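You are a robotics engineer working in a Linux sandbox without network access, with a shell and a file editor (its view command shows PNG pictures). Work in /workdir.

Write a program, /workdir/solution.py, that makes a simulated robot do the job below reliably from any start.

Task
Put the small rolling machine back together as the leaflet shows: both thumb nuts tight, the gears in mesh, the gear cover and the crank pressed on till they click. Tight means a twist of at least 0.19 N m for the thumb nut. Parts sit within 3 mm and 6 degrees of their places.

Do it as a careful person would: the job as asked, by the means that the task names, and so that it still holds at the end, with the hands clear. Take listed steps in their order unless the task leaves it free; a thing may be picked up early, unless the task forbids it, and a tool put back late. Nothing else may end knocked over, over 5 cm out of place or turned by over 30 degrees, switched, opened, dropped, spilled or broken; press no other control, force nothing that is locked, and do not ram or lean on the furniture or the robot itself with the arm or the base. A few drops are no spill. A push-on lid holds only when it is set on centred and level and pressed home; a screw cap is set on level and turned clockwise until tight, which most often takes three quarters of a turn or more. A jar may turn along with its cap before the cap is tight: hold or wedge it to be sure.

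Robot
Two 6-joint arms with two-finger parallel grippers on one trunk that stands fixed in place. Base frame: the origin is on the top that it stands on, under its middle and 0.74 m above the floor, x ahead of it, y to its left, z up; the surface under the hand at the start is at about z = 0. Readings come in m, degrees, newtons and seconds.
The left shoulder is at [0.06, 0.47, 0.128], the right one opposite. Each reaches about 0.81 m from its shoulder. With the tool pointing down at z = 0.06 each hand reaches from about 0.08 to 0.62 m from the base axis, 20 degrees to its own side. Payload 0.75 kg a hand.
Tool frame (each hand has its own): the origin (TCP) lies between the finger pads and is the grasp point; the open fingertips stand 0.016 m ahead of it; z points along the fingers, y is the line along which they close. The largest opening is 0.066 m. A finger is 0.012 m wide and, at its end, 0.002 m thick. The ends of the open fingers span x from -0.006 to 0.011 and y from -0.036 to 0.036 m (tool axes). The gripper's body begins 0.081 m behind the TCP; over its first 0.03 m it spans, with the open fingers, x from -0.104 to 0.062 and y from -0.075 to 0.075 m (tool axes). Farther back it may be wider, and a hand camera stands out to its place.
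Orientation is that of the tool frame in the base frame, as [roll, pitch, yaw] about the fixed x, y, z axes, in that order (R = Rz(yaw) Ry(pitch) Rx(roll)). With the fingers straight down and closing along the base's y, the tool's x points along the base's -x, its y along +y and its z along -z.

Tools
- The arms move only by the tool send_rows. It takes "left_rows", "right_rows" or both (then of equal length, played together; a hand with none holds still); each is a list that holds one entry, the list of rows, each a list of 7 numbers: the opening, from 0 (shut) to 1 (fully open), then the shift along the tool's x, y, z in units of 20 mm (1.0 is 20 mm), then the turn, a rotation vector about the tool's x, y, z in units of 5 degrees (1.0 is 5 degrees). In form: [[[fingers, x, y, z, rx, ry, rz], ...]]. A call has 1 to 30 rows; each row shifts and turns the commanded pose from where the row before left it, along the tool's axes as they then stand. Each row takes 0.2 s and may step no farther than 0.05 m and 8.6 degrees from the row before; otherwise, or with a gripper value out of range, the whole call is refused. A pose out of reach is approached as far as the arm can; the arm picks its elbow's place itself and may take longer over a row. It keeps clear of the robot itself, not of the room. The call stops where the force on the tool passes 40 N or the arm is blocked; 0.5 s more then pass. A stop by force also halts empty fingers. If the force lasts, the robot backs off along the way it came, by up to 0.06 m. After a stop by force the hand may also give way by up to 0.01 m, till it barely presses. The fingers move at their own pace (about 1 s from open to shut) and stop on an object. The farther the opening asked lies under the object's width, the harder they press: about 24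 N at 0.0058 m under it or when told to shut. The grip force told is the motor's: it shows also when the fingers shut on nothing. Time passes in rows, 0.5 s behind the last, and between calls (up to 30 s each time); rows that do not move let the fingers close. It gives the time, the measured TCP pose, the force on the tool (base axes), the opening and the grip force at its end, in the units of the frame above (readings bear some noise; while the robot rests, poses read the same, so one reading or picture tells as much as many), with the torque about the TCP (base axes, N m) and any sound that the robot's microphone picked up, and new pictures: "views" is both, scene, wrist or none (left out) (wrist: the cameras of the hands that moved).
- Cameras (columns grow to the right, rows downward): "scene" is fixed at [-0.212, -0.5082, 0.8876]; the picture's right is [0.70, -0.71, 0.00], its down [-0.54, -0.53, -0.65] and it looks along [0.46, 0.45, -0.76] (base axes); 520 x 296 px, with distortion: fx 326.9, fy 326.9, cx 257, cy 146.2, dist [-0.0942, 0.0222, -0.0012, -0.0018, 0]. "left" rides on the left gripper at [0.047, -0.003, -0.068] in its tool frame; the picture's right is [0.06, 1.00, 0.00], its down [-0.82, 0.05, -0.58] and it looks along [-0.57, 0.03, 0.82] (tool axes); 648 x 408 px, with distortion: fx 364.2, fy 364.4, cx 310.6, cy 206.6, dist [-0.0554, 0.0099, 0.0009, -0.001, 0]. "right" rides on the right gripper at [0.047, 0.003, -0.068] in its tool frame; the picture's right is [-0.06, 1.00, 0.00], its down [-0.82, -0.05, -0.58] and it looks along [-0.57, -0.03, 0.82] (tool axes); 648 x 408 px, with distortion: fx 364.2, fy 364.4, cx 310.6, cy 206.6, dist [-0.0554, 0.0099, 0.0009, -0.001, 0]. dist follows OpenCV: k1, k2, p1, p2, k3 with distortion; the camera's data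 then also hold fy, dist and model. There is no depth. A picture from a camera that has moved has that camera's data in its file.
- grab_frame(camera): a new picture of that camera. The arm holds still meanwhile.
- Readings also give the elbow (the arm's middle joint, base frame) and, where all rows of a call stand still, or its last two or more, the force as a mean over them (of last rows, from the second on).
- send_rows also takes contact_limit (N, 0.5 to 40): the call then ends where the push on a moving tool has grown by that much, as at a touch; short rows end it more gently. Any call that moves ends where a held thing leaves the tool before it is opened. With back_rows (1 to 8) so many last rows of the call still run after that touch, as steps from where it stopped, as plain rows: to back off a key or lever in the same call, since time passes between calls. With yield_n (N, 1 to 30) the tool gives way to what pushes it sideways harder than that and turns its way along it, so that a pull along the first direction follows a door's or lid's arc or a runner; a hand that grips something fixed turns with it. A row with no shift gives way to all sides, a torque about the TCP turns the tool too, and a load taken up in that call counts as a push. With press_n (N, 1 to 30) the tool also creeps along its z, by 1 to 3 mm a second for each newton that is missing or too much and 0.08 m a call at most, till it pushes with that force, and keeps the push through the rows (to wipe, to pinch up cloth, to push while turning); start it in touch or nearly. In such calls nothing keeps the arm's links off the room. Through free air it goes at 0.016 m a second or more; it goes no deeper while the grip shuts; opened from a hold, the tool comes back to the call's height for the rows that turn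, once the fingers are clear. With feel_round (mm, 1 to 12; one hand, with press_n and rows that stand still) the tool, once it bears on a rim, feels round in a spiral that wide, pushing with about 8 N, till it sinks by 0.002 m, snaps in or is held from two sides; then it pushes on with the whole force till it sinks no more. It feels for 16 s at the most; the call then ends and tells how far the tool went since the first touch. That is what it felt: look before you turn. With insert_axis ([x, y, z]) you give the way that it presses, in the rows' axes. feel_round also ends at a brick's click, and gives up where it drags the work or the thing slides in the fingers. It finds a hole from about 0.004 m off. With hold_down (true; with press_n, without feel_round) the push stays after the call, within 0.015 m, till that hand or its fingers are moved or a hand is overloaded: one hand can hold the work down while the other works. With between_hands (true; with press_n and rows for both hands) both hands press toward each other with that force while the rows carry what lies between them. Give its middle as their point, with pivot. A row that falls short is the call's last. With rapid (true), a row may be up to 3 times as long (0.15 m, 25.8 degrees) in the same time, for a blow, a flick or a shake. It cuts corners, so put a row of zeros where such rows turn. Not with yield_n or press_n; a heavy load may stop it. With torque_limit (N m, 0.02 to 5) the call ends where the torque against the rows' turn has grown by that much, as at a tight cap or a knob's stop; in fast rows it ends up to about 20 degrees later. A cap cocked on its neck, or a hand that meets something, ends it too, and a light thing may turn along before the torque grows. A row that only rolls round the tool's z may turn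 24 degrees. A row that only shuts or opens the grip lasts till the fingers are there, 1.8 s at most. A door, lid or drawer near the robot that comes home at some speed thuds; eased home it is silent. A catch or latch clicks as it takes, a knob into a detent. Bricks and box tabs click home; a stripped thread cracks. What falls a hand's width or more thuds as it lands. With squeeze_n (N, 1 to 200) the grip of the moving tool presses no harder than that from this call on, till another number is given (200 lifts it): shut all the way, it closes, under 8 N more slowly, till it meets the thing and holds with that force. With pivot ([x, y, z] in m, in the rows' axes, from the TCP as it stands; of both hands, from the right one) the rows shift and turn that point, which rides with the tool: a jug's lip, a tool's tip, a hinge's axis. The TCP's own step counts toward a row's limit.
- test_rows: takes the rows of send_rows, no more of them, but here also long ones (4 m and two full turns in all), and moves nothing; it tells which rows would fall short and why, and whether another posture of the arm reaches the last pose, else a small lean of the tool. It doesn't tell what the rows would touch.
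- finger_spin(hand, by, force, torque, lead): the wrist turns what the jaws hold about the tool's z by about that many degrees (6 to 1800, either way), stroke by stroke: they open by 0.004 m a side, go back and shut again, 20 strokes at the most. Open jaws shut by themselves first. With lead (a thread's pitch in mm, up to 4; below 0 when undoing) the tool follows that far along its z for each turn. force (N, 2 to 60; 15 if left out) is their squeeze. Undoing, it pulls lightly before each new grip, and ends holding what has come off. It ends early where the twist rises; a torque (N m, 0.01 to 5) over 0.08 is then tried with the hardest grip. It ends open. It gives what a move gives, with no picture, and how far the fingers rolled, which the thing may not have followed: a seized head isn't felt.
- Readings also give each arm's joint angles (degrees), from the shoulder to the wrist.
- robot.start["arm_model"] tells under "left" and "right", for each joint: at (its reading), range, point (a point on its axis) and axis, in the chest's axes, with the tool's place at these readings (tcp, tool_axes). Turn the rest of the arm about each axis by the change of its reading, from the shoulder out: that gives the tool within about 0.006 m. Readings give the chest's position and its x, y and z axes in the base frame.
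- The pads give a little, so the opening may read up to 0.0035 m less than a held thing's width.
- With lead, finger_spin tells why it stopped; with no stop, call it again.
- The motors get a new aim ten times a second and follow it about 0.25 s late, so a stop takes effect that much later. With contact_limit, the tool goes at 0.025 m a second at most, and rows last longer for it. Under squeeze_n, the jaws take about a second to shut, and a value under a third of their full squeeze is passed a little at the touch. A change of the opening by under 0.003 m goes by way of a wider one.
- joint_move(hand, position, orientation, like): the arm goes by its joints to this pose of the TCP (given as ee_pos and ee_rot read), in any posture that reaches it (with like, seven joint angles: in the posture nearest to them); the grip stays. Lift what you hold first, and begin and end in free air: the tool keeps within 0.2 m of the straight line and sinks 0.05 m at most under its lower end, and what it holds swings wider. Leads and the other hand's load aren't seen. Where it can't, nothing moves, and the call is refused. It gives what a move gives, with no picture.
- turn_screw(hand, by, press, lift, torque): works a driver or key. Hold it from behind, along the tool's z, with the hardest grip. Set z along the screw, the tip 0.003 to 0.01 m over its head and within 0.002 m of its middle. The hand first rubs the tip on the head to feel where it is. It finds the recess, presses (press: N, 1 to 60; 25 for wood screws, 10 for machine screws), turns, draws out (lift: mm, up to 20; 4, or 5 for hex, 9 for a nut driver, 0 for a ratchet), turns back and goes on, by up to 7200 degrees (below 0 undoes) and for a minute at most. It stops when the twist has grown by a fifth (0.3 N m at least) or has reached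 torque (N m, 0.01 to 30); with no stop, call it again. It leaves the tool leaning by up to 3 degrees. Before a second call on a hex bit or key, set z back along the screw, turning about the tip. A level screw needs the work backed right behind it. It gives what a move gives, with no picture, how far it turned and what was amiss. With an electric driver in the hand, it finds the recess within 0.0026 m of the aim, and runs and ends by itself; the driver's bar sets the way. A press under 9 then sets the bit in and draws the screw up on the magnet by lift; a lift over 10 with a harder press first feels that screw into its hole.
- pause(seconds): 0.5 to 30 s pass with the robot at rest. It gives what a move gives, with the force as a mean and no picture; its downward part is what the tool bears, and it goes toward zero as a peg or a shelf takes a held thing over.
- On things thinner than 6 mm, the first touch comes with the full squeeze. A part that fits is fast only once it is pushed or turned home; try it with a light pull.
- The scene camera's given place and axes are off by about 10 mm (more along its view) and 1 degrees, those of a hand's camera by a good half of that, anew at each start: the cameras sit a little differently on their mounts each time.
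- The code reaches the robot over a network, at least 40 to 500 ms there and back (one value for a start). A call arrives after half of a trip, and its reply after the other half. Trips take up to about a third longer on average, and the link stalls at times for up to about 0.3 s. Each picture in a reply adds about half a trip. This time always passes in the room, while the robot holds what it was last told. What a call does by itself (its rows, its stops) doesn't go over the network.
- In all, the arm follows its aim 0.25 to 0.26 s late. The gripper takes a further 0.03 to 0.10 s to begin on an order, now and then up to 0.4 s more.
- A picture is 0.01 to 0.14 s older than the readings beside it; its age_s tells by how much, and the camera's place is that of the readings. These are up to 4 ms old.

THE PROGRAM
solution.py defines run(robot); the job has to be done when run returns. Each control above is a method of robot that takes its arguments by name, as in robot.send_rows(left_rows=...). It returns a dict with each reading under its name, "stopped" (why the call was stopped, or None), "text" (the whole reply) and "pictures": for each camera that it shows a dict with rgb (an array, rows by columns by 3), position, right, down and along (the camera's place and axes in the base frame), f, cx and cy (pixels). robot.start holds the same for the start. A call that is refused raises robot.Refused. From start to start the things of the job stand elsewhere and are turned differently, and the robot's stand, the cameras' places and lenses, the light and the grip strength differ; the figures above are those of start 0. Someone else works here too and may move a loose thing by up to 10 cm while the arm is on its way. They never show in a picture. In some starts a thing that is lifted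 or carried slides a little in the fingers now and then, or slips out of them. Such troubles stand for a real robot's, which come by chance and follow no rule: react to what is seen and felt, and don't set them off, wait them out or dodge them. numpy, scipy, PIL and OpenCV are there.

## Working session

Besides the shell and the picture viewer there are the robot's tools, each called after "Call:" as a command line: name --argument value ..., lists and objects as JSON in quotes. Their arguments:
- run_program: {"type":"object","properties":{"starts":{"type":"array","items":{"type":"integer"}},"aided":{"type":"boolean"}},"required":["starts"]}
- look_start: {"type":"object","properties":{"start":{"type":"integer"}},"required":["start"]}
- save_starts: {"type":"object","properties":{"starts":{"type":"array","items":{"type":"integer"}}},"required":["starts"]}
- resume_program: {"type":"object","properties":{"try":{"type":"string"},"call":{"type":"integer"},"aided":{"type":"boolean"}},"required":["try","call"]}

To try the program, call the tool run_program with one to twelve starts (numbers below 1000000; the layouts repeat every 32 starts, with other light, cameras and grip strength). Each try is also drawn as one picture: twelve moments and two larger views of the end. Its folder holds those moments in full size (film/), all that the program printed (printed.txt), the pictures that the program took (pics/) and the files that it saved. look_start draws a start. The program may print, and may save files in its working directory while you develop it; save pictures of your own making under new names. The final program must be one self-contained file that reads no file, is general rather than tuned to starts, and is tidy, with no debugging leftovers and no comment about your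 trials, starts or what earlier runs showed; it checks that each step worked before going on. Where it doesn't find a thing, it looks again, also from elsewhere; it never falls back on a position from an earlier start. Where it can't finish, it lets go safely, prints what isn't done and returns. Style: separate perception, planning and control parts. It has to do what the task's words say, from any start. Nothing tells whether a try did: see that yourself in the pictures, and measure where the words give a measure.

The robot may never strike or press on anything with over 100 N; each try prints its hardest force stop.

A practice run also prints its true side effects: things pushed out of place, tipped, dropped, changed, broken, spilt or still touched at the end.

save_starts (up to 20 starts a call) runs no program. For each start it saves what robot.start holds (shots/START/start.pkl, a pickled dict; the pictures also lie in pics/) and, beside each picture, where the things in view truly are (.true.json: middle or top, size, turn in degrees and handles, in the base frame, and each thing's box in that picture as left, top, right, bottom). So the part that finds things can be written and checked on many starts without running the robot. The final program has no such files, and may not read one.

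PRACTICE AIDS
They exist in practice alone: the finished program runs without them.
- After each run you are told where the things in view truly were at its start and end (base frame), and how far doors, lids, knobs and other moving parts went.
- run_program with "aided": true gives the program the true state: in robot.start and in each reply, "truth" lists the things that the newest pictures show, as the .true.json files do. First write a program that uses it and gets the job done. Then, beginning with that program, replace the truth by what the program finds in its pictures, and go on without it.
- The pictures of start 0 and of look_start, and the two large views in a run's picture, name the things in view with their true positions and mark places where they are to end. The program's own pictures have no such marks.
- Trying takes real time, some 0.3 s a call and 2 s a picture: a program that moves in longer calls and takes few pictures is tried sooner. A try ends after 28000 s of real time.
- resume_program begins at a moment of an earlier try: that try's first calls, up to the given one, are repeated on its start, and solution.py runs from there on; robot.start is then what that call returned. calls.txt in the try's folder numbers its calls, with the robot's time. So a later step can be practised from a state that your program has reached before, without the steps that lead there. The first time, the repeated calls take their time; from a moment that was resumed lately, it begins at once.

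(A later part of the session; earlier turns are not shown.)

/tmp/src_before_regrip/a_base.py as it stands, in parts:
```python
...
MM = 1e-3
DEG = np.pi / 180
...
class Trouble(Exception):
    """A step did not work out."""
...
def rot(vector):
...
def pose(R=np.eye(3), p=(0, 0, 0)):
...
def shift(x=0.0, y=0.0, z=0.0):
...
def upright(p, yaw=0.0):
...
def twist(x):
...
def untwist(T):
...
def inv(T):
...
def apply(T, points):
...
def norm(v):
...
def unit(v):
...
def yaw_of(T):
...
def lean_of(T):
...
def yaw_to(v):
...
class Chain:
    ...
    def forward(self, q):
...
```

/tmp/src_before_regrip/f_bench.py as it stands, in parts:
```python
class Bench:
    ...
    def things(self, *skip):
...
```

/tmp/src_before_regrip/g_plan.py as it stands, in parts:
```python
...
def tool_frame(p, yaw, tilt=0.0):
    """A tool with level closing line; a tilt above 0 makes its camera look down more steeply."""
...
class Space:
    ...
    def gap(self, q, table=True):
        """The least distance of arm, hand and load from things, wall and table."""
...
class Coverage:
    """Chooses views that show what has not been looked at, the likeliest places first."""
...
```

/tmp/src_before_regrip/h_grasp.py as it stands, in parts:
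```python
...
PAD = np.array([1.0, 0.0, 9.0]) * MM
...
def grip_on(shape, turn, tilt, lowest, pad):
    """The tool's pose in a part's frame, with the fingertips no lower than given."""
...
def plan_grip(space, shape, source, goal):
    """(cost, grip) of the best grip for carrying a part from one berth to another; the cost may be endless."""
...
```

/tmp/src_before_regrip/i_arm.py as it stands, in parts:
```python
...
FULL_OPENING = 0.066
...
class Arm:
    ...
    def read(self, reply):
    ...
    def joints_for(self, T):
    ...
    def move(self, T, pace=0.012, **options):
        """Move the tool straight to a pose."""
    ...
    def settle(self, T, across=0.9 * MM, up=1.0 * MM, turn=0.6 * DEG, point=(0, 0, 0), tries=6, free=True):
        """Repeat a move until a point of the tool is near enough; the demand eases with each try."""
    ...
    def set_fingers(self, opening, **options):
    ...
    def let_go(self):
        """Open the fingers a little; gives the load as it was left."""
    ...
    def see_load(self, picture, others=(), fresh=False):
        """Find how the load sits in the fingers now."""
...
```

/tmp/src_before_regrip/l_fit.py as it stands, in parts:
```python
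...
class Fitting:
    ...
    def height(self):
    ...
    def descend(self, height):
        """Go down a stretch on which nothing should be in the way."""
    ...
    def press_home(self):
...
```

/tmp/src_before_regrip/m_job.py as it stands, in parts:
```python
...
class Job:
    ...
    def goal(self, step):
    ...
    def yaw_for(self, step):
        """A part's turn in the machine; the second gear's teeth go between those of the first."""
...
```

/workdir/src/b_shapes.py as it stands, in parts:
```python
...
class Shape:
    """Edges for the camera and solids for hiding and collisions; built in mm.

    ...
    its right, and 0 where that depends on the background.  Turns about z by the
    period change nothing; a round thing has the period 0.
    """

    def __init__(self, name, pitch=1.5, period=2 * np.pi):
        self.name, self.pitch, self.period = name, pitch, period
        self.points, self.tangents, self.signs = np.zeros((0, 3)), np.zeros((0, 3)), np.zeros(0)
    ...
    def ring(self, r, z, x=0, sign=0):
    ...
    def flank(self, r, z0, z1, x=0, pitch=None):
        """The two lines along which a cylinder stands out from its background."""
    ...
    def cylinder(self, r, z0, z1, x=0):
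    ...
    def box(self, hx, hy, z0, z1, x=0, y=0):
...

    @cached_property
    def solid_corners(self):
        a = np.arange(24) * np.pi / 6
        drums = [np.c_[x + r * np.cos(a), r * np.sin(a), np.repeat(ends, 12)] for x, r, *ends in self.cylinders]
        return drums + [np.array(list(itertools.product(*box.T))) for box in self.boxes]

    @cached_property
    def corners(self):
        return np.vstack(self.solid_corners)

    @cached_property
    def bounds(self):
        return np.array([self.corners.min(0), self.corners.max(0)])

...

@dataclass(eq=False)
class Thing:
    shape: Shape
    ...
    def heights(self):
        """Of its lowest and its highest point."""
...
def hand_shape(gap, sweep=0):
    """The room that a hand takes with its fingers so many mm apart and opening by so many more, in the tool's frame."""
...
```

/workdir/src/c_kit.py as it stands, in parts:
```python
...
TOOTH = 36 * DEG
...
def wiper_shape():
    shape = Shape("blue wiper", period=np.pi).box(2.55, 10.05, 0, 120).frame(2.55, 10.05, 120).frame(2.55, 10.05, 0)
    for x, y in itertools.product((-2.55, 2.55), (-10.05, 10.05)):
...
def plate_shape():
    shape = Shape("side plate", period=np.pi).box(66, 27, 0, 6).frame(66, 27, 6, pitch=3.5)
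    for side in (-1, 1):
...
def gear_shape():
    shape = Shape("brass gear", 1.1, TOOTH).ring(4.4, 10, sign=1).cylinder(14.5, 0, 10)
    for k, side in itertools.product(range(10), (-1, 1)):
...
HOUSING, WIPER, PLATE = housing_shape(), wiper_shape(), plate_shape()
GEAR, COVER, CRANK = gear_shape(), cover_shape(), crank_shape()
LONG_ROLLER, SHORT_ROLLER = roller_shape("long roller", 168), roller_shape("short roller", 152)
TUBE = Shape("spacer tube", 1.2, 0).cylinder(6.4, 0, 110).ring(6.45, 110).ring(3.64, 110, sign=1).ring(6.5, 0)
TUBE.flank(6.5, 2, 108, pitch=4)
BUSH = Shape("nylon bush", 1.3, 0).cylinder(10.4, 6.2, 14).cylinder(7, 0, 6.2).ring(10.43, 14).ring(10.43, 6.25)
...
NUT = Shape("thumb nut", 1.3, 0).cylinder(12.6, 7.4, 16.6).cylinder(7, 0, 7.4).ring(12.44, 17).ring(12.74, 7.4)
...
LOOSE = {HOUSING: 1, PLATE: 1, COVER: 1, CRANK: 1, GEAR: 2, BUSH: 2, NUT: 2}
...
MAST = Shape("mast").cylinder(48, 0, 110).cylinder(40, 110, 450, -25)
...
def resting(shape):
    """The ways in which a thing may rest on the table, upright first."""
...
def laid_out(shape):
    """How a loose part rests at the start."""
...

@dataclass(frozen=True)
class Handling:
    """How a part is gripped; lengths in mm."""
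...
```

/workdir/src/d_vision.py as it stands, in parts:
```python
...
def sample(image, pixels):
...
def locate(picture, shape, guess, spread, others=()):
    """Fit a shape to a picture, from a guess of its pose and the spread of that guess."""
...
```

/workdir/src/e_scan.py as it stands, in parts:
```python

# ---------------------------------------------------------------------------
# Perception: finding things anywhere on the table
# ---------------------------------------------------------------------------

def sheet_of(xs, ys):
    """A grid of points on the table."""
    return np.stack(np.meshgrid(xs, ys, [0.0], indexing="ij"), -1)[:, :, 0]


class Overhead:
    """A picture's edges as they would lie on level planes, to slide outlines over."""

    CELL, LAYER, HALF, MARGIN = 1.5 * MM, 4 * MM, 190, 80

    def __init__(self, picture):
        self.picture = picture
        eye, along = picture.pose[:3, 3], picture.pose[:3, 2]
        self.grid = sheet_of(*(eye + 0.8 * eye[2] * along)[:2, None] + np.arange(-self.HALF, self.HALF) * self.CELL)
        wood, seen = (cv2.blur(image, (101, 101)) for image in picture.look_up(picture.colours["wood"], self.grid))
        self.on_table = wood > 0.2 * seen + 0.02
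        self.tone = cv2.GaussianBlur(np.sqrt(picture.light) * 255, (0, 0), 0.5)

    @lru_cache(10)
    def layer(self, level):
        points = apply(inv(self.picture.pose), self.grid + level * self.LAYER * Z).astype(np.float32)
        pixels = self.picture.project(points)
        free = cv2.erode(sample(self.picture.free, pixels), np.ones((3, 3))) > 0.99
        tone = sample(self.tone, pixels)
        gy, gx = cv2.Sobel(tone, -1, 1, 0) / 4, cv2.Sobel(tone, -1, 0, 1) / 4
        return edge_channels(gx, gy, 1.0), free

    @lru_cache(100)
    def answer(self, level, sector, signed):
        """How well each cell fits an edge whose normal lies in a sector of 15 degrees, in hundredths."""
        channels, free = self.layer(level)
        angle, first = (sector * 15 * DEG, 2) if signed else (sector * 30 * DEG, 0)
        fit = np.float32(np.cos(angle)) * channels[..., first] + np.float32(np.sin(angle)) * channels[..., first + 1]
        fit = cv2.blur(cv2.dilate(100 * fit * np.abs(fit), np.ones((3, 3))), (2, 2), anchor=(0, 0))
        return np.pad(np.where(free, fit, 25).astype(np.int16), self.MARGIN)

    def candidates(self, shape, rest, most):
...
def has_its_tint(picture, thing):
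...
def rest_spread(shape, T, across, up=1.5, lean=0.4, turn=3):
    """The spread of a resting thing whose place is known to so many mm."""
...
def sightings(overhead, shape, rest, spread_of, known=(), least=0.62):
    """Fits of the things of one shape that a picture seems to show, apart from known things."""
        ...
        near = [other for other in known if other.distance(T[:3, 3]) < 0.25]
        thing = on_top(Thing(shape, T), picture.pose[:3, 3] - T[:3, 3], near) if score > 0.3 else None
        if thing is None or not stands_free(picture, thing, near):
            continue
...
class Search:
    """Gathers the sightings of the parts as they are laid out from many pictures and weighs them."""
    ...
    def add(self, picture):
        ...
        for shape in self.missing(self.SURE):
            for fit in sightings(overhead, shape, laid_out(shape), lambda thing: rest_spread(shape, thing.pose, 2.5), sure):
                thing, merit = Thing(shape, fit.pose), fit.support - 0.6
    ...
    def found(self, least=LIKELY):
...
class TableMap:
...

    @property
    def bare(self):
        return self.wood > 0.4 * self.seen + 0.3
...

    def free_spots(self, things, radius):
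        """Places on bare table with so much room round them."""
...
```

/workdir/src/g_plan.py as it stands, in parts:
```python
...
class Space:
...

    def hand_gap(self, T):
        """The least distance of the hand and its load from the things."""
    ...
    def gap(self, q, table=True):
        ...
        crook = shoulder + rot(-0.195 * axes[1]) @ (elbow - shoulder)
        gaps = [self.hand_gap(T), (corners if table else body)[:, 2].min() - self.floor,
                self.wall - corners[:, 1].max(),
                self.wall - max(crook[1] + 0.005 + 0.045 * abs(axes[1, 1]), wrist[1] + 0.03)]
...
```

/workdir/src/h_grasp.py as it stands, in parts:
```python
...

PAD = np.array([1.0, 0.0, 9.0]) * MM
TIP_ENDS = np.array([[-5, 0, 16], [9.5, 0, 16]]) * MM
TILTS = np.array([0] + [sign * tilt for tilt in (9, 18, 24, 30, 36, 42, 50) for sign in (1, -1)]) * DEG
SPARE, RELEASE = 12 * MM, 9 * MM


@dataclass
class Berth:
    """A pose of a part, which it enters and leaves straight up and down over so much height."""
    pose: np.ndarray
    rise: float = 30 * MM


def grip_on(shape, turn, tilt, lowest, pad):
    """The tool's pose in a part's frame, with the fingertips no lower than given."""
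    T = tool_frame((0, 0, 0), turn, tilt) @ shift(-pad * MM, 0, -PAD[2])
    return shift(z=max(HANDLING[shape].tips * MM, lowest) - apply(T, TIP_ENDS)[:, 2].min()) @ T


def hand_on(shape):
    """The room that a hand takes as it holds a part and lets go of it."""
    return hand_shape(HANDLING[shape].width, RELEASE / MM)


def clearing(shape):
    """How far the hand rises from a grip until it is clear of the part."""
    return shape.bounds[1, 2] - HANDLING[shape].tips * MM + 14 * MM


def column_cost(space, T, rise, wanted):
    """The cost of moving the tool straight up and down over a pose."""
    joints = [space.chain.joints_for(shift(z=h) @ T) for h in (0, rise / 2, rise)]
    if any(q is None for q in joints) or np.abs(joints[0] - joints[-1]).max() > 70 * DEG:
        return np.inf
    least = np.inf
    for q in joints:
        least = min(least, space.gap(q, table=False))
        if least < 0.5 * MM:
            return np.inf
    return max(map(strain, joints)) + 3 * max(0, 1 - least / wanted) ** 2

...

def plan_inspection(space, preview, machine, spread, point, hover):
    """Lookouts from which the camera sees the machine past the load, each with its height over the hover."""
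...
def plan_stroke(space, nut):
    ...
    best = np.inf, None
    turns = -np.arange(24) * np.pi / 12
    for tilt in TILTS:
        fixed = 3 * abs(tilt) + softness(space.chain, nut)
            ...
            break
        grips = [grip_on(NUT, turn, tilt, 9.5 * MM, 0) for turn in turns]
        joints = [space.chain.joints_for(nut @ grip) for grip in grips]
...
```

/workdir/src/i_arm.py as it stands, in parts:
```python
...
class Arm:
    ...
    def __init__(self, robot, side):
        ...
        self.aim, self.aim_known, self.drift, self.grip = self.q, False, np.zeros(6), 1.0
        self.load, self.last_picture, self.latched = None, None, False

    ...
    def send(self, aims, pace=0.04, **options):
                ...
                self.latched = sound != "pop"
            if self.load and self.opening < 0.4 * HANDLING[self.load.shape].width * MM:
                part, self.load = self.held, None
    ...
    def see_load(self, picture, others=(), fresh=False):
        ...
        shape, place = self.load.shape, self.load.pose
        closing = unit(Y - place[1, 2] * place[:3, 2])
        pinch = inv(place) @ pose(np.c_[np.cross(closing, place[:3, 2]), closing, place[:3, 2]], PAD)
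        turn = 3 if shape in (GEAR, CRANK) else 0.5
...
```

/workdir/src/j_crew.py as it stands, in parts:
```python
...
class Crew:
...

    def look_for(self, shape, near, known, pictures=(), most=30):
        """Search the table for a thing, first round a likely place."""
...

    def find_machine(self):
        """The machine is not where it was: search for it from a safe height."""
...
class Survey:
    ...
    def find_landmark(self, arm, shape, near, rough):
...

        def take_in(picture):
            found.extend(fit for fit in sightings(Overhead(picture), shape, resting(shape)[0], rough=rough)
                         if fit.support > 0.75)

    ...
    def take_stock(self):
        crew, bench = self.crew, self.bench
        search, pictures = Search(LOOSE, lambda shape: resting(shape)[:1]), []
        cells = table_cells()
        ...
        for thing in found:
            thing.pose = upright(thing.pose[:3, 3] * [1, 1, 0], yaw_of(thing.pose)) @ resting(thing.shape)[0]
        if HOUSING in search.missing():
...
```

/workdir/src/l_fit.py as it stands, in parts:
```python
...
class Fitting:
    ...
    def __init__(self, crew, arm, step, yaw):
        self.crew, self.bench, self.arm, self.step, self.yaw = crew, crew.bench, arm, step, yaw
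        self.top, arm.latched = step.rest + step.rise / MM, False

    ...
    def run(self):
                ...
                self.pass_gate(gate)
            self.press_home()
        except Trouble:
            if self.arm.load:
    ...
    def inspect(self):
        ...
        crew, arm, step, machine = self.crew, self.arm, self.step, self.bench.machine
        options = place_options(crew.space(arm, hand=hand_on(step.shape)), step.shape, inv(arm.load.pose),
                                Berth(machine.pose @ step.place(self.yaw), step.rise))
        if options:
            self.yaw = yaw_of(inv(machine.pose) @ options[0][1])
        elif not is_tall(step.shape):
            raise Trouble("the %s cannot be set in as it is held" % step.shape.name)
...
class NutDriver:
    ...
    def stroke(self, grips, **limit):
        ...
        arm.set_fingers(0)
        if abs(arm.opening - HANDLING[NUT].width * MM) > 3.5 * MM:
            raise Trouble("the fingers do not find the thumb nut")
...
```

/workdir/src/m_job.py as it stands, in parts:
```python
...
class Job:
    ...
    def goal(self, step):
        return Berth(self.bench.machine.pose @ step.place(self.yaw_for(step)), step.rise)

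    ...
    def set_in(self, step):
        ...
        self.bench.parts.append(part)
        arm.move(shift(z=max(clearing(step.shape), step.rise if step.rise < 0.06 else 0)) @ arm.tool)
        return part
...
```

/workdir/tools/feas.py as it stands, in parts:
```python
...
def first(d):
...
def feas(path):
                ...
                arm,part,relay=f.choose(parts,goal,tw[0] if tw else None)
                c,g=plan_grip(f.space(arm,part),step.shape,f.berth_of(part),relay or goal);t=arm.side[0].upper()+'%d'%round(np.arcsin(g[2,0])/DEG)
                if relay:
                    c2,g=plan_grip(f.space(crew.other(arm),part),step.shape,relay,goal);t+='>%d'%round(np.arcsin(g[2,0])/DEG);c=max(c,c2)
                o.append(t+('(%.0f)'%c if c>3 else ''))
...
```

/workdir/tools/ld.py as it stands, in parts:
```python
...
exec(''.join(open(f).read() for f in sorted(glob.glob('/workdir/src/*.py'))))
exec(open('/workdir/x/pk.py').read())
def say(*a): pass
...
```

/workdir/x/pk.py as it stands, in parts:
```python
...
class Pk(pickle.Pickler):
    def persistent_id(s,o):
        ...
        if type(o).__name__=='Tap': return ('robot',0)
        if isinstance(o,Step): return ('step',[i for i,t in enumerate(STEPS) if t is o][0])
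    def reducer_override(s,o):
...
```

```bash
cd /workdir; python - <<'E'
exec(open('tools/sub.py').read())
# ---- shapes
sub('b_shapes.py','''    period change nothing; a round thing has the period 0.
    """

    def __init__(self, name, pitch=1.5, period=2 * np.pi):
        self.name, self.pitch, self.period = name, pitch, period''','''    period change nothing; a round thing has the period 0.  A reversible thing
    is the same upside down.
    """

    def __init__(self, name, pitch=1.5, period=2 * np.pi, reversible=False):
        self.name, self.pitch, self.period, self.reversible = name, pitch, period, reversible''')
sub('b_shapes.py','''    @cached_property
    def size(self):''','''    @cached_property
    def spins(self):
        """The turns about z that change nothing."""
        period = self.period or 15 * DEG
        return [upright((0, 0, 0), k * period) for k in range(round(2 * np.pi / period))]

    @cached_property
    def symmetries(self):
        flip = pose(rot(np.pi * X), self.bounds[1] * Z)
        return self.spins + [flip @ spin for spin in self.spins if self.reversible]

    @cached_property
    def size(self):''')
sub('c_kit.py','Shape("blue wiper", period=np.pi)','Shape("blue wiper", 1.5, np.pi, True)')
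sub('c_kit.py','Shape("side plate", period=np.pi).box(66, 27, 0, 6)','Shape("side plate", 1.5, np.pi, True).box(66, 27, 0, 6)')
sub('c_kit.py','Shape("brass gear", 1.1, TOOTH)','Shape("brass gear", 1.1, TOOTH, True)')
sub('c_kit.py','''TUBE = Shape("spacer tube", 1.2, 0).cylinder(6.4, 0, 110).ring(6.45, 110).ring(3.64, 110, sign=1).ring(6.5, 0)
TUBE.flank(6.5, 2, 108, pitch=4)''','''TUBE = Shape("spacer tube", 1.2, 0, True).cylinder(6.4, 0, 110).ring(6.45, 110).ring(3.64, 110, sign=1)
TUBE.ring(6.5, 0).flank(6.5, 2, 108, pitch=4)''')
s=open('src/c_kit.py').read()
a=s.index('@dataclass(frozen=True)\nclass Handling');b=s.index('@dataclass(frozen=True)\nclass Step')
s=s[:a]+'''def nearest_rest(thing):
    """(angle, index, pose): the way of resting that a thing is nearest to, and the like-looking pose that matches it."""
    T = thing.pose
    if thing.shape.period == 0:
        T = T @ upright((0, 0, 0), yaw_to(-T[2]))
    return min(((np.arccos(min((T @ turn)[2, :3] @ rest[2, :3], 1)), index, T @ turn) for turn in thing.shape.symmetries
                for index, rest in enumerate(resting(thing.shape))), key=lambda option: round(option[0], 6))


def settled(thing, tolerance=4 * DEG):
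    """A measured thing, put level and on the table if it nearly is."""
    angle, index, T = nearest_rest(thing)
    if angle < tolerance:
        up = T[:3, :3] @ resting(thing.shape)[index][2, :3]
        T = pose(p=thing.middle) @ pose(rot(angle * unit(np.cross(up, Z)))) @ pose(p=-thing.middle) @ T
    lowest = Thing(thing.shape, T).heights[0]
    return Thing(thing.shape, shift(z=-lowest * (lowest < 3.5 * MM)) @ T)


def is_tall(shape):
    return shape.bounds[1, 2] > 0.1


@dataclass(frozen=True, eq=False)
class Pinch:
    """A place on a part's axis at which the fingers can hold it; lengths in mm."""
    width: float             # between the fingers
    middle: float            # height of what they hold
    tips: float              # the fingertips stay above this height on a part that is set down upright
    turns: tuple = (0 * Z,)  # in degrees, from a tool that closes along the part's y
    pads: tuple = (1,)       # places across the pads, along the tool's x


PINCHES = {
    LONG_ROLLER: [Pinch(25, 104, 97)], SHORT_ROLLER: [Pinch(25, 104, 97)], TUBE: [Pinch(12, 93, 86)],
    WIPER: [Pinch(20, 103, 96, pads=(4, 0)), Pinch(5, 103, 96, (90 * Z,))], PLATE: [Pinch(54, 2, -5)],
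    BUSH: [Pinch(20, 10, 7.7)], NUT: [Pinch(24, 12, 8.5)], GEAR: [Pinch(28.5, 5, 2.3)],
    COVER: [Pinch(42, 13, 9), Pinch(26, 13, 9, (90 * X, -90 * X))],
    CRANK: [Pinch(16.8, 9, 4, (0 * Z, 180 * Z)), Pinch(16.8, 15, 5.5, (90 * Z, -90 * Z))],
}


'''+s[b:]
open('src/c_kit.py','w').write(s)

# ---- planning
s=open('src/h_grasp.py').read()
a=s.index('PAD = ');b=s.index('def plan_inspection')
s=s[:a]+'''PAD = np.array([1.0, 0.0, 9.0]) * MM
TIP_ENDS, TIP_ROOM = (np.array([[back, 0, 16], [9.5, 0, 16]]) * MM for back in (-2, -5))
TILTS = np.array([0] + [sign * tilt for tilt in (9, 18, 24, 30, 36, 42, 48, 54, *range(60, 180, 6)) for sign in (1, -1)]) * DEG
STEEPEST, SPARE, RELEASE = 61 * DEG, 12 * MM, 9 * MM


@dataclass(eq=False)
class Berth:
    """A pose of a part, which it enters and leaves straight up and down over so much height."""
    pose: np.ndarray
    rise: float = 30 * MM
    falls: tuple = (0,)      # heights from which the part may be left to slide into it


@dataclass
class Grip:
    pinch: Pinch
    tool: np.ndarray         # in the part's frame
    symmetry: np.ndarray     # the turn of the waiting part's frame that this is meant for


def tool_on(pinch, turn, tilt, pad):
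    return pose(rot(turn * DEG), pinch.middle * MM * Z) @ tool_frame((0, 0, 0), 0, tilt) @ shift(-pad * MM, 0, -PAD[2])


def raised(tool, up, least, ends=TIP_ENDS):
    """A tool moved up as far as it takes for its fingertips to be at a height."""
    return pose(p=up * max(0, least - (apply(tool, ends) @ up).min())) @ tool


def over_ground(tool, thing):
    """A grip on a thing, moved up so that the fingertips clear what the thing rests on."""
    ground = thing.heights[0] * (thing.heights[0] > 16 * MM and thing.shape is not PLATE)
    return raised(tool, thing.pose[2, :3], ground + MM - thing.pose[2, 3])


def hand_on(pinch):
    """The room that a hand takes as it holds a part and lets go of it."""
    return hand_shape(pinch.width, RELEASE / MM)


def clearing(thing, tool):
    """How far a tool rises from a thing until it is clear of it."""
    return thing.heights[1] - apply(tool, TIP_ROOM)[:, 2].min() + 14 * MM


def way_up(tool):
    """The steepest way along which the fingers slide off what they hold."""
    return unit(Z - tool[2, 1] * tool[:3, 1])


def attitude_cost(tool):
    """A cost for a tool that does not point straight down, or does not close level."""
    tilt, slope = np.pi - lean_of(tool), abs(np.arcsin(tool[2, 1]))
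    return tilt + 3 * slope if tilt < STEEPEST and slope < 35 * DEG else np.inf


def column_cost(space, T, rise, wanted):
    """The cost of moving the tool up and down over a pose."""
    joints = [space.chain.joints_for(pose(p=h * way_up(T)) @ T) for h in (0, rise / 2, rise)]
    if any(q is None for q in joints) or np.abs(joints[0] - joints[-1]).max() > 70 * DEG:
        return np.inf
    least = np.inf
    for q in joints:
        least = min(least, space.gap(q, table=False))
        if least < 0.5 * MM:
            return np.inf
    return max(map(strain, joints)) + 3 * max(0, 1 - least / wanted) ** 2


def softness(chain, T):
    """A cost for fine work far out, where the arm gives way."""
    return (norm((T[:3, 3] - chain.shoulder)[:2]) / 0.52) ** 6


def place_options(space, shape, tool, goal):
    """(cost, pose) of a gripped part at its goal, in all its like-looking turns, the best first."""
    options = []
    for fall in goal.falls:
        for T in (shift(z=fall) @ goal.pose @ spin for spin in shape.spins):
            if attitude_cost(T @ tool) < np.inf and abs((T @ tool)[2, 1]) < 0.2:
                rise = max(goal.rise - fall, clearing(Thing(shape, T), T @ tool))
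                options.append((column_cost(space, T @ tool, rise, 6 * MM) + fall / 0.02, T))
        if any(cost < 3 for cost, _ in options):
            break
    return sorted((option for option in options if option[0] < np.inf), key=lambda option: option[0])


def passes(shape, pinch, tool, up):
    """Whether the hand gets down to a grip without meeting other portions of the part."""
    skin = apply(inv(tool), np.vstack([shape.skin - h * up for h in (0, 0.01, 0.025)]))
    return hand_shape(pinch.width + 4).distance(skin).min() > -0.5 * MM


class GripPlanner:
    """Finds the grips with which one arm can carry one part from berth to berth."""

    def __init__(self, space, shape):
        self.shape, self.chain, self.known = shape, space.chain, {}
        self.spaces = {pinch: space.with_hand(hand_on(pinch)) for pinch in PINCHES[shape]}
        self.tools = [(pinch, tilt, tool_on(pinch, turn, tilt, pad)) for pinch in PINCHES[shape]
                      for turn in pinch.turns for tilt in TILTS for pad in pinch.pads]

    def drafts(self, source, goal):
        """(cost of the attitudes, pinch, tool, symmetries at the source) of the grips worth a closer look."""
        shape = self.shape
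        for pinch, tilt, tool in self.tools:
            end = min((goal.pose @ spin for spin in shape.spins[::len(shape.spins) // 2 or 1]),
                      key=lambda T: attitude_cost(T @ tool))
            if attitude_cost(end @ tool) == np.inf or abs((end @ tool)[2, 1]) > 0.2:
                continue
            starts = [(attitude_cost(source.pose @ turn @ tool), turn) for turn in shape.symmetries]
            least = min(cost for cost, _ in starts)
            if least < np.inf:
                tool = raised(tool, Z, pinch.tips * MM, TIP_ROOM) if lean_of(end) < 10 * DEG else tool
                blind = 8 * min(-tilt, 0.6) ** 2 * (tilt < 0 and (is_tall(shape) or shape is PLATE))
                yield (least + attitude_cost(end @ tool) + blind + 0.5 * PINCHES[shape].index(pinch), pinch,
                       over_ground(tool, Thing(shape, end)), [(cost - least, turn) for cost, turn in starts if cost < least + 0.7])

    def cost_at(self, goal, pinch, tool):
        key = goal, pinch, tool.round(4).tobytes()
        if key not in self.known:
            self.known[key] = min([cost for cost, _ in place_options(self.spaces[pinch], self.shape, tool, goal)] + [np.inf])
        return self.known[key]

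    def plan(self, source, goal, most=np.inf):
        """(cost, grip) of the best grip; the cost is endless if there is none for less than the most."""
        best, least = None, most
        reach = softness(self.chain, goal.pose) + 0.45 * softness(self.chain, source.pose)
        for fixed, pinch, draft, starts in sorted(self.drafts(source, goal), key=lambda draft: draft[0]):
            if reach + fixed > least:
                break
            options = []
            for extra, turn in starts:
                part = Thing(self.shape, source.pose @ turn)
                tool = over_ground(draft, part)
                rise = max(source.rise, clearing(part, part.pose @ tool))
                options.append((extra + column_cost(self.spaces[pinch], part.pose @ tool, rise, 10 * MM), tool, turn))
            cost, tool, turn = min(options, key=lambda option: option[0])
            if reach + fixed + cost < least and passes(self.shape, pinch, tool, (source.pose @ turn)[2, :3]):
                cost += reach + fixed + self.cost_at(goal, pinch, tool)
                if cost < least:
                    best, least = Grip(pinch, tool, turn), cost
        return (least, best) if best else (np.inf, None)


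def table_berths(room, shape, rest, farness):
    """Berths on free table in which a part rests like this, at up to six places, the least far first."""
    spots = sheet_of(np.arange(0.11, 0.45, 0.02), np.arange(-0.26, 0.45, 0.02)).reshape(-1, 3)
    yaws = np.arange(0, 2 * np.pi if lean_of(rest) > DEG else shape.period or DEG, 30 * DEG)
    turned_rests = [upright((0, 0, 0), yaw) @ rest for yaw in yaws]
    gaps = np.array([room(spots[:, None] + apply(T, shape.skin[::2])).min(1) for T in turned_rests]).T
    costs = np.array([farness(pose(p=spot)) for spot in spots]) + 2 * np.maximum(0, 1 - gaps.max(1) / 0.04) ** 2
    for _ in range(6):
        k = costs.argmin()
        yield [Berth(pose(p=spots[k]) @ T) for T, gap in zip(turned_rests, gaps[k]) if gap > 10 * MM]
        costs[norm(spots - spots[k]) < 0.05] = np.inf


def plan_relay(planners, handicaps, source, goal, room):
    """(cost, index of the planner, berth) for laying a part where, and as, it can be gripped better.

    A berth from which no grip leads to the goal will do if the part lies nearer to upright in it.
    """
    shape, best = planners[0].shape, (np.inf, 0, None)
    angle, fallen, _ = nearest_rest(Thing(shape, source.pose))
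    takers = sorted(planners, key=lambda planner: softness(planner.chain, goal.pose))

    def farness(T):
        return softness(takers[0].chain, T) + min(softness(planner.chain, T) + softness(planner.chain, source.pose)
                                                  for planner in planners)

    for index, rest in enumerate(resting(shape)[:max(fallen + 1, 2)]):
        wobble = {LONG_ROLLER: 6, SHORT_ROLLER: 6, WIPER: 5, TUBE: 1}.get(shape, 0) if index == 0 else 0.5
        if not any(planners[0].drafts(source, Berth(rest))):
            continue
        for tried, berths in enumerate(table_berths(room, shape, rest, farness)):
            if best[0] < wobble + 2.5 + 0.6 * tried + np.pi * (fallen > 0):
                break
            for berth in berths:
                onward = min(best[0] - wobble, 20 + 5 * index + farness(berth.pose) if index < fallen or angle > 5 * DEG else np.inf)
                for taker in takers:
                    onward = min(onward, taker.plan(berth, goal, onward)[0])
                for k, giver in enumerate(planners):
                    spent = wobble + onward + handicaps[k]
                    if spent < best[0]:
                        best = min(best, (spent + giver.plan(source, berth, best[0] - spent)[0], k, berth), key=lambda o: o[0])
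    return best


'''+s[b:]
s=s.replace('''        grips = [grip_on(NUT, turn, tilt, 9.5 * MM, 0) for turn in turns]''','''        grips = [raised(tool_on(PINCHES[NUT][0], turn * Z, tilt, 0), Z, 9.5 * MM, TIP_ROOM) for turn in turns]''')
s=s.replace('''    turns = -np.arange(24) * np.pi / 12
    for tilt in TILTS:''','''    turns = np.arange(0, -360, -15)
    for tilt in TILTS[np.abs(TILTS) < 50 * DEG]:''')
open('src/h_grasp.py','w').write(s)

sub('g_plan.py','''    def hand_gap(self, T):''','''    def with_hand(self, hand):
        """The same room for a bare hand of another shape."""
        space = copy.copy(self)
        space.hand, space.load = hand, None
        return space

    def mast_gap(self, q):
        """The robot keeps its hand off its mast by the joints' readings, not by where the hand truly is."""
        T = self.chain.forward(q)
        if norm(T[:2, 3]) > 0.26:
            return np.inf
        return min(self.hand.distance(apply(inv(T), MAST.skin)).min(), MAST.distance(apply(T, self.hand.corners)).min())

    def hand_gap(self, T):''')
sub('g_plan.py','''        gaps = [self.hand_gap(T), (corners if table else body)[:, 2].min() - self.floor,
                self.wall - corners[:, 1].max(),''','''        gaps = [self.hand_gap(T), (corners if table else body)[:, 2].min() - self.floor,
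                self.mast_gap(q) - 5 * MM, self.wall - corners[:, 1].max(),''')
s=open('src/e_scan.py').read()
a=s.index('    def free_spots')
s=s[:a]+'''    def room(self, things):
        """A function that tells how much bare table there is round the places under points."""
        free = (self.bare & ~self.covered(things, 0)).astype(np.uint8)
        room = cv2.distanceTransform(cv2.morphologyEx(free, cv2.MORPH_CLOSE, np.ones((2, 2))), cv2.DIST_L2, 3)
        return lambda points: self.CELL * sample(room, (points[..., 1::-1] - [self.YS[0], self.XS[0]]) / self.CELL)
'''
open('src/e_scan.py','w').write(s)

# ---- arm
sub('i_arm.py','self.load, self.last_picture, self.latched = None, None, False','self.load, self.pinch, self.last_picture, self.latched = None, None, None, False')
sub('i_arm.py','HANDLING[self.load.shape].width * MM','self.pinch.width * MM')
sub('i_arm.py','''        closing = unit(Y - place[1, 2] * place[:3, 2])
        pinch = inv(place) @ pose(np.c_[np.cross(closing, place[:3, 2]), closing, place[:3, 2]], PAD)''','''        axis = place[:3, 2 if abs(place[1, 2]) < 0.7 else 0]
        closing = unit(Y - axis[1] * axis)
        pinch = inv(place) @ pose(np.c_[np.cross(closing, axis), closing, axis], PAD)''')

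# ---- crew
s=open('src/j_crew.py').read()
a=s.index('    def look_for(');b=s.index('    def find_machine(')
s=s[:a]+'''    def examine(self, hunch, known):
        """(support, thing) from close looks at what may be a lost thing."""
        arms = sorted(self.arms, key=lambda arm: norm(arm.chain.shoulder - hunch.middle) + 9 * bool(arm.load))
        distance, pictures = 0.16 + 0.9 * hunch.shape.size, []
        screens = [thing for thing in known if thing.distance(hunch.middle) < 0.15]
        for bearing, slant in ((0, 0.15), (1.3, 0.6), (-1.3, 0.6), (np.pi, 0.5), (0, 0.6)):
            if len(pictures) < 3:
                picture = self.look(arms[0], hunch.middle, distance, bearing, slant, screens) \\
                    or self.look(arms[1], hunch.middle, distance, bearing, slant, screens)
                pictures += [picture] if picture else []
        support, T = identify(pictures, hunch, known)
        say("EXAMINED", hunch.shape.name, len(pictures), "%.2f" % support, six(hunch.pose), six(T))  #dev
        return support, settled(Thing(hunch.shape, T))

    def look_for(self, shape, near, known, pictures=(), most=40):
        """Search the table for a thing, first round a likely place; the longer that takes, the less is asked."""
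        cells, leads, examined = table_cells(), [], []

        def take_in(picture):
            leads.extend((fit.support, Thing(shape, fit.pose)) for fit in hunches(picture, shape, known))

        for picture in pictures:
            take_in(picture)
        for arm in self.arms:
            if not arm.load:
                arm.set_fingers(FULL_OPENING)
            arm.picture()
        coverage = Coverage(cells, np.exp(-norm((cells - near)[:, :2]) / 0.09), self.arms)
        for n in range(most):
            support, hunch = max(leads, key=lambda lead: lead[0], default=(0, None))
            if support > max(0.7 - 0.04 * n, 0.4) and len(examined) <= 1 + n // 2:
                examined.append(self.examine(hunch, known))
                leads[:] = [lead for lead in leads if norm(lead[1].middle - hunch.middle) > 0.025]
            else:
                self.sweep(coverage, take_in, lambda _: False, 1)
            support, thing = max(examined, key=lambda result: result[0], default=(0, None))
            if support > max(0.71 - 0.012 * n, 0.52):
                return thing
        raise Trouble("the %s is lost" % shape.name)

'''+s[b:]
s=s.replace('''            found.extend(fit for fit in sightings(Overhead(picture), shape, resting(shape)[0], rough=rough)
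                         if fit.support > 0.75)''','''            found.extend(sightings(Overhead(picture), shape, laid_out(shape), spread_of, least=0.75))''')
s=s.replace('''        def take_in(picture):
            found.extend(sightings(''','''        def spread_of(thing):
            return rest_spread(shape, thing.pose, *((4, 10, 3) if rough else (2.5,)))

        def take_in(picture):
            found.extend(sightings(''')
s=s.replace('resting(shape)[0]','laid_out(shape)').replace('resting(thing.shape)[0]','laid_out(thing.shape)').replace('Search(LOOSE, lambda shape: resting(shape)[:1])','Search()')
open('src/j_crew.py','w').write(s)

# ---- fetcher
open('src/k_fetch.py','w').write('''

# ---------------------------------------------------------------------------
# Control: fetching parts
# ---------------------------------------------------------------------------

class Fetcher:
    """Brings a part into the hand of an arm that can take it to its goal."""

    RELAY_COST = 1.5

    def __init__(self, crew):
        self.crew, self.bench = crew, crew.bench
        self.source, self.failures = None, {}

    def fetch(self, shape, goal, twins_goal):
        """Gives the arm that then holds the part."""
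        self.failures = dict.fromkeys(self.crew.arms, 0)
        for _ in range(12):
            if not any(part.shape is shape for part in self.bench.parts):
                self.find_again(shape, self.bench.machine.middle)
            arm, part, relay = self.choose([part for part in self.bench.parts if part.shape is shape], goal, twins_goal)
            if not self.take(arm, part, relay or goal):
                self.failures[arm] += 1
            elif relay is None:
                return arm
            else:
                self.put_down(arm, relay)
        raise Trouble("the %s could not be picked up" % shape.name)

    def choose(self, parts, goal, twins_goal):
        """(arm, part, relay) for the part that suits the goal best, with an eye to where its twin has to go."""
        plans = []
        for part in parts:
            cost, arm, relay = self.plan(part, goal)
            if twins_goal and is_tall(part.shape):
                cost += sum(min(self.plan(twin, twins_goal)[0], 50) for twin in parts if twin is not part)
            plans.append((cost, arm, part, relay))
        cost, *best = min(plans, key=lambda plan: plan[0])
        if cost == np.inf:
            raise Trouble("no arm can bring the %s to its place" % parts[0].shape.name)
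        return best

    def planner(self, arm, part):
        return GripPlanner(self.crew.space(arm, part), part.shape)

    def berth_of(self, part):
        """Where a part waits; it has to rise until it is off whatever goes through it."""
        points, lowest = self.bench.machine.skin, part.heights[0]
        through = points[part.distance(points * [1, 1, 0] + part.middle * Z) < 0, 2]
        return Berth(part.pose, max(through.max(initial=0) + 8 * MM - lowest, 36 * MM if part.shape is TUBE else 30 * MM))

    def plan(self, part, goal):
        """(cost, arm, relay): who takes the part, and where it is laid down for a new grip, if it must be."""
        arms, source = self.crew.arms, self.berth_of(part)
        planners, handicaps = [self.planner(arm, part) for arm in arms], [self.failures[arm] for arm in arms]
        plans = [(planner.plan(source, goal)[0] + handicap, arm, None)
                 for planner, handicap, arm in zip(planners, handicaps, arms)]
        if min(plan[0] for plan in plans) > self.RELAY_COST + 1.5 + 3 * is_tall(part.shape):
            cost, giver, relay = plan_relay(planners, handicaps, source, goal, self.bench.table.room(self.bench.things(part)))
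            plans.append((cost + self.RELAY_COST, arms[giver], relay))
        say("plans", part.shape.name, ["%.1f" % plan[0] for plan in plans])  #dev
        return min(plans, key=lambda plan: plan[0])

    def sees(self, picture, part, spread):
        """Correct a part's pose by a picture; gives how well it shows the part there."""
        fit = locate(picture, part.shape, part.pose, spread, self.bench.near(part))
        seen = Thing(part.shape, fit.pose)
        if fit.count < 16 or not has_its_tint(picture, seen):
            return 0
        if part.shape in (BUSH, NUT, GEAR) and part.heights[0] < 3 * MM:
            # The size of so small a thing tells less of its distance than the table does.
            sight = seen.middle - picture.pose[:3, 3]
            fit.pose[:3, 3] += 0.65 * (part.middle - seen.middle)[2] * sight / sight[2]
        if fit.support > 0.5:
            part.pose = fit.pose
        return fit.support

    def sight(self, arm, part):
        """Look at a part from near by; if it is not there, search for it and tell so."""
        shape, pictures, stands = part.shape, [], lean_of(part.pose) < 10 * DEG
        target = apply(part.pose, [0, 0, shape.bounds[1, 2] - 5 * MM]) if stands else part.middle
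        farther = 0.03 * (shape is PLATE) if stands else 0.7 * shape.size
        arm.set_fingers(FULL_OPENING)
        for distance, bearing, across in ((0.15, 0, 5), (0.2, 1, 9), (0.2, -1, 9)):
            picture = self.crew.look(arm, target, distance + farther, bearing + self.failures[arm] // 2, 0.4,
                                     self.bench.near(part))
            if picture:
                spread = rest_spread(shape, part.pose, across, 1.5, 1.5 if is_tall(shape) and stands else 0.3, 0.8 * across)
                if self.sees(picture, part, spread) > 0.5:
                    return True
                pictures.append(picture)
        if pictures:
            say("MISSING", shape.name)  #dev
            self.bench.parts.remove(part)
            self.find_again(shape, part.middle, pictures)
        return not pictures

    def take(self, arm, part, goal):
        """Pick a part up; tells whether the arm then holds it."""
        if not self.sight(arm, part):
            return False
        shape, self.source = part.shape, self.berth_of(part)
        _, grip = self.planner(arm, part).plan(self.source, goal)
        if grip is None:
            return False
        part.pose, width = part.pose @ grip.symmetry, grip.pinch.width * MM
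        T = part.pose @ grip.tool
        above = pose(p=max(clearing(part, T), 0.025) * way_up(T))
        arm.set_fingers(width + SPARE)
        try:
            self.crew.go(arm, arm.joints_for(above @ T))
        except Trouble:
            say("NOTE", short_trace())  #dev
            return False
        if self.sees(arm.picture(), part, rest_spread(shape, part.pose, 1.4, 0.8, 0.3)) < (0.5 if attitude_cost(T) < 0.6 else 0.2):
            return False
        T = part.pose @ grip.tool
        if self.reach(arm, T):
            arm.set_fingers(0)
        say("pick", arm.side, shape.name, "tilt %.0f" % (np.arcsin(T[2, 0]) / DEG), "lean %.0f" % (lean_of(part.pose) / DEG), six(inv(T) @ arm.tool), "open", arm.opening, arm.reply[arm.side + "_grasp_force"], arm.force)  #dev
        if not -3.5 * MM < arm.opening - width < 2.5 * MM:
            arm.set_fingers(width + SPARE)
            arm.move(above @ T)
            arm.aim_known = False
            return False
        astray = untwist(inv(arm.tool) @ T) * [1, 0, 1, 0, 1, shape is CRANK]
        arm.load, arm.pinch = Thing(shape, twist(astray) @ inv(grip.tool)), grip.pinch
        self.bench.parts.remove(part)
        arm.move(pose(p=self.source.rise * way_up(T)) @ arm.tool)
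        arm.see_load(arm.picture(), fresh=True)
        return True

    @staticmethod
    def reach(arm, T):
        """Lower the open fingers to a pose; tells whether they got there."""
        near = pose(p=6 * MM * way_up(T)) @ T
        stopped = arm.move(near)
        arm.settle(near, 2 * MM, 2 * MM, DEG, PAD, 2)
        stopped = stopped or arm.move(T)
        arm.settle(T, 1.1 * MM, 0.9 * MM, 0.8 * DEG, PAD)
        return not stopped and norm(apply(arm.tool, PAD) - apply(T, PAD)) < 3.5 * MM

    def put_down(self, arm, berth):
        """Set the load on a berth, or else on the table wherever that can be done, and enter it as a part that waits."""
        shape, space = arm.load.shape, self.crew.space(arm, hand=hand_on(arm.pinch))
        room = self.bench.table.room(self.bench.things())
        rests = resting(shape)[::-1 if is_tall(shape) and shape is not TUBE else 1]
        others = (other for rest in rests for berths in table_berths(room, shape, rest, lambda T: softness(arm.chain, T))
                  for other in berths)
        for berth in itertools.chain([berth], others):
            for _, place in place_options(space, shape, inv(arm.load.pose), berth)[:1]:
                return self.set_on(arm, place, berth.rise)
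        raise Trouble("there is no place for the %s" % shape.name)

    def set_on(self, arm, place, rise):
        self.crew.go(arm, arm.joints_for(shift(z=rise) @ place @ inv(arm.load.pose)))
        arm.see_load(arm.picture())
        T = place @ inv(arm.load.pose)
        arm.move(shift(z=rise) @ T)
        arm.settle(shift(z=rise) @ T, point=arm.load.pose[:3, 3], up=3 * MM, tries=3)
        arm.move(shift(z=4 * MM) @ T)
        arm.settle(shift(z=4 * MM) @ T, MM, 1.5 * MM, point=arm.load.pose[:3, 3], tries=3)
        arm.move(shift(z=-MM) @ T, pace=0.003, free=False)
        part = settled(arm.let_go(), 10 * DEG)
        self.bench.parts.append(part)
        say("put", arm.side, part.shape.name, "tilt %.0f" % (np.arcsin(T[2, 0]) / DEG), "lean %.0f" % (lean_of(part.pose) / DEG), part.middle / MM)  #dev
        arm.move(shift(z=max(clearing(part, arm.tool), 0.025)) @ arm.tool)

    def find_again(self, shape, near, pictures=()):
        """Look for a part that has been moved or dropped, and enter it."""
        self.bench.parts.append(self.crew.look_for(shape, near, self.bench.things(), pictures))
        say("FOUND", shape.name, self.bench.parts[-1].middle / MM, "lean %.0f" % (lean_of(self.bench.parts[-1].pose) / DEG))  #dev
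''')

# ---- fitting, job
sub('c_kit.py','''    @property
    def rise(self):''','''    def berth(self, machine, yaw):
        """A tube may be left to slide down the rest of its rod."""
        return Berth(machine.pose @ self.place(yaw), self.rise, (0, 0.03, 0.06) if self.shape is TUBE else (0,))

    @property
    def rise(self):''')
s=open('src/c_kit.py').read();h=open('src/h_grasp.py').read()
a=h.index('@dataclass(eq=False)\nclass Berth');b=h.index('@dataclass\nclass Grip:')
s=s.replace('@dataclass(frozen=True)\nclass Step',h[a:b]+'@dataclass(frozen=True)\nclass Step');open('src/c_kit.py','w').write(s);open('src/h_grasp.py','w').write(h[:a]+h[b:])
sub('l_fit.py','''        self.top, arm.latched = step.rest + step.rise / MM, False''','''        self.top, self.fall, arm.latched = step.rest + step.rise / MM, 0, False''')
sub('l_fit.py','''        options = place_options(crew.space(arm, hand=hand_on(step.shape)), step.shape, inv(arm.load.pose),
                                Berth(machine.pose @ step.place(self.yaw), step.rise))
        if options:
            self.yaw = yaw_of(inv(machine.pose) @ options[0][1])
        elif not''','''        berth = step.berth(machine, self.yaw)
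        options = place_options(crew.space(arm, hand=hand_on(arm.pinch)), step.shape, inv(arm.load.pose), berth)
        self.fall = (options[0][1] - berth.pose)[2, 3] if options else berth.falls[-1]
        if options:
            self.yaw = yaw_of(inv(machine.pose) @ options[0][1])
        elif not''')
sub('l_fit.py','''            self.press_home()
''','''            if self.fall > MM:
                self.descend(self.step.rest + self.fall / MM)
            else:
                self.press_home()
''')
sub('l_fit.py','HANDLING[NUT].width','PINCHES[NUT][0].width')
sub('m_job.py','return Berth(self.bench.machine.pose @ step.place(self.yaw_for(step)), step.rise)','return step.berth(self.bench.machine, self.yaw_for(step))')
sub('m_job.py','max(clearing(step.shape), step.rise','max(clearing(part, arm.tool), step.rise')
sub('/workdir/x/pk.py',"        if isinstance(o,Step): return","        if isinstance(o,Pinch): return ('pinch',[(k.name,i) for k,v in PINCHES.items() for i,p in enumerate(v) if p is o][0])\n        if isinstance(o,Step): return")
sub('/workdir/x/pk.py',"else None\n    o=U","else PINCHES[SHAPES[p[1][0]]][p[1][1]] if p[0]=='pinch' else None\n    o=U")
sub('/workdir/tools/feas.py',"c,g=plan_grip(f.space(arm,part),step.shape,f.berth_of(part),relay or goal);t=arm.side[0].upper()+'%d'%round(np.arcsin(g[2,0])/DEG)","c,g=f.planner(arm,part).plan(f.berth_of(part),relay or goal);t=arm.side[0].upper()+'%d'%round(np.arcsin(g.tool[2,0])/DEG)")
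sub('/workdir/tools/feas.py',"c2,g=plan_grip(f.space(crew.other(arm),part),step.shape,relay,goal);t+='>%d'%round(np.arcsin(g[2,0])/DEG);c=max(c,c2)","c2,g,arm=min(((*f.planner(a,part).plan(relay,goal),a) for a in crew.arms),key=lambda o:o[0]);t+='>%s%d'%(arm.side[0].upper(),round(np.arcsin(g.tool[2,0])/DEG));c=max(c,c2)\n                fall=(place_options(crew.space(arm,part,hand=hand_on(g.pinch)),step.shape,g.tool,goal)[0][1]-goal.pose)[2,3]\n                if fall>.001: t+='f%.0f'%(fall/MM)")
E
grep -n "HANDLING\|plan_grip\|grip_on\|free_spots\|colour_at" src/*.py; (python tools/feas.py 046_start15 046_start18 046_start20 > /tmp/a.txt 2>&1 & python tools/feas.py 046_start22 046_start16 046_start19 >/tmp/b.txt 2>&1; wait); cat /tmp/a.txt /tmp/b.txt
```

```text
046_start15 w584 L0 L0 L9 L9 L0 L0 L-9 L9 L9 L0 [l23/0] R9>L9 [l22/0] L0 L0 R9>L9 L9 n-0.2 n-0.3 23s
046_start18 w584 L0 L0 L9 L-9 L18f30(4) L0 R0>L0 L-9 L9 L-9 [l8/9] R-18 [l22/0] L0 L-9 L-18 L0 n0.5 n0.6 22s
046_start20 w576 L0 L0 L18 L9 L9 L0 L18 L9 R-18(4) L-18 [l22/0] R-9 [l22/0] L0 R-18 R-18(3) L0 n0.2 n0.2 21s
046_start16 w580 L0 L0 L18 L9 L0 L18 R18 L9 R-9 L0 [l22/0] R0 [l22/0] L0 R-9 R-18 L0 n1.3 n1.1 18s
046_start19 w628 L0 L0 L9 L9 L0 L9 L0 L9 L9 L0 [l22/0] L-9 [l22/0] L0 R0>L-18 L0 L0 n0.1 n0.1 18s
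046_start22 w584 L0 L9 L24 L18(5) L0 L18f30(5) R-9(3) L9 L-9 R9>L9 [l22/0] R0 [r22/0] L9 R-9 R-18 L0 n0.7 n0.7 34s
```

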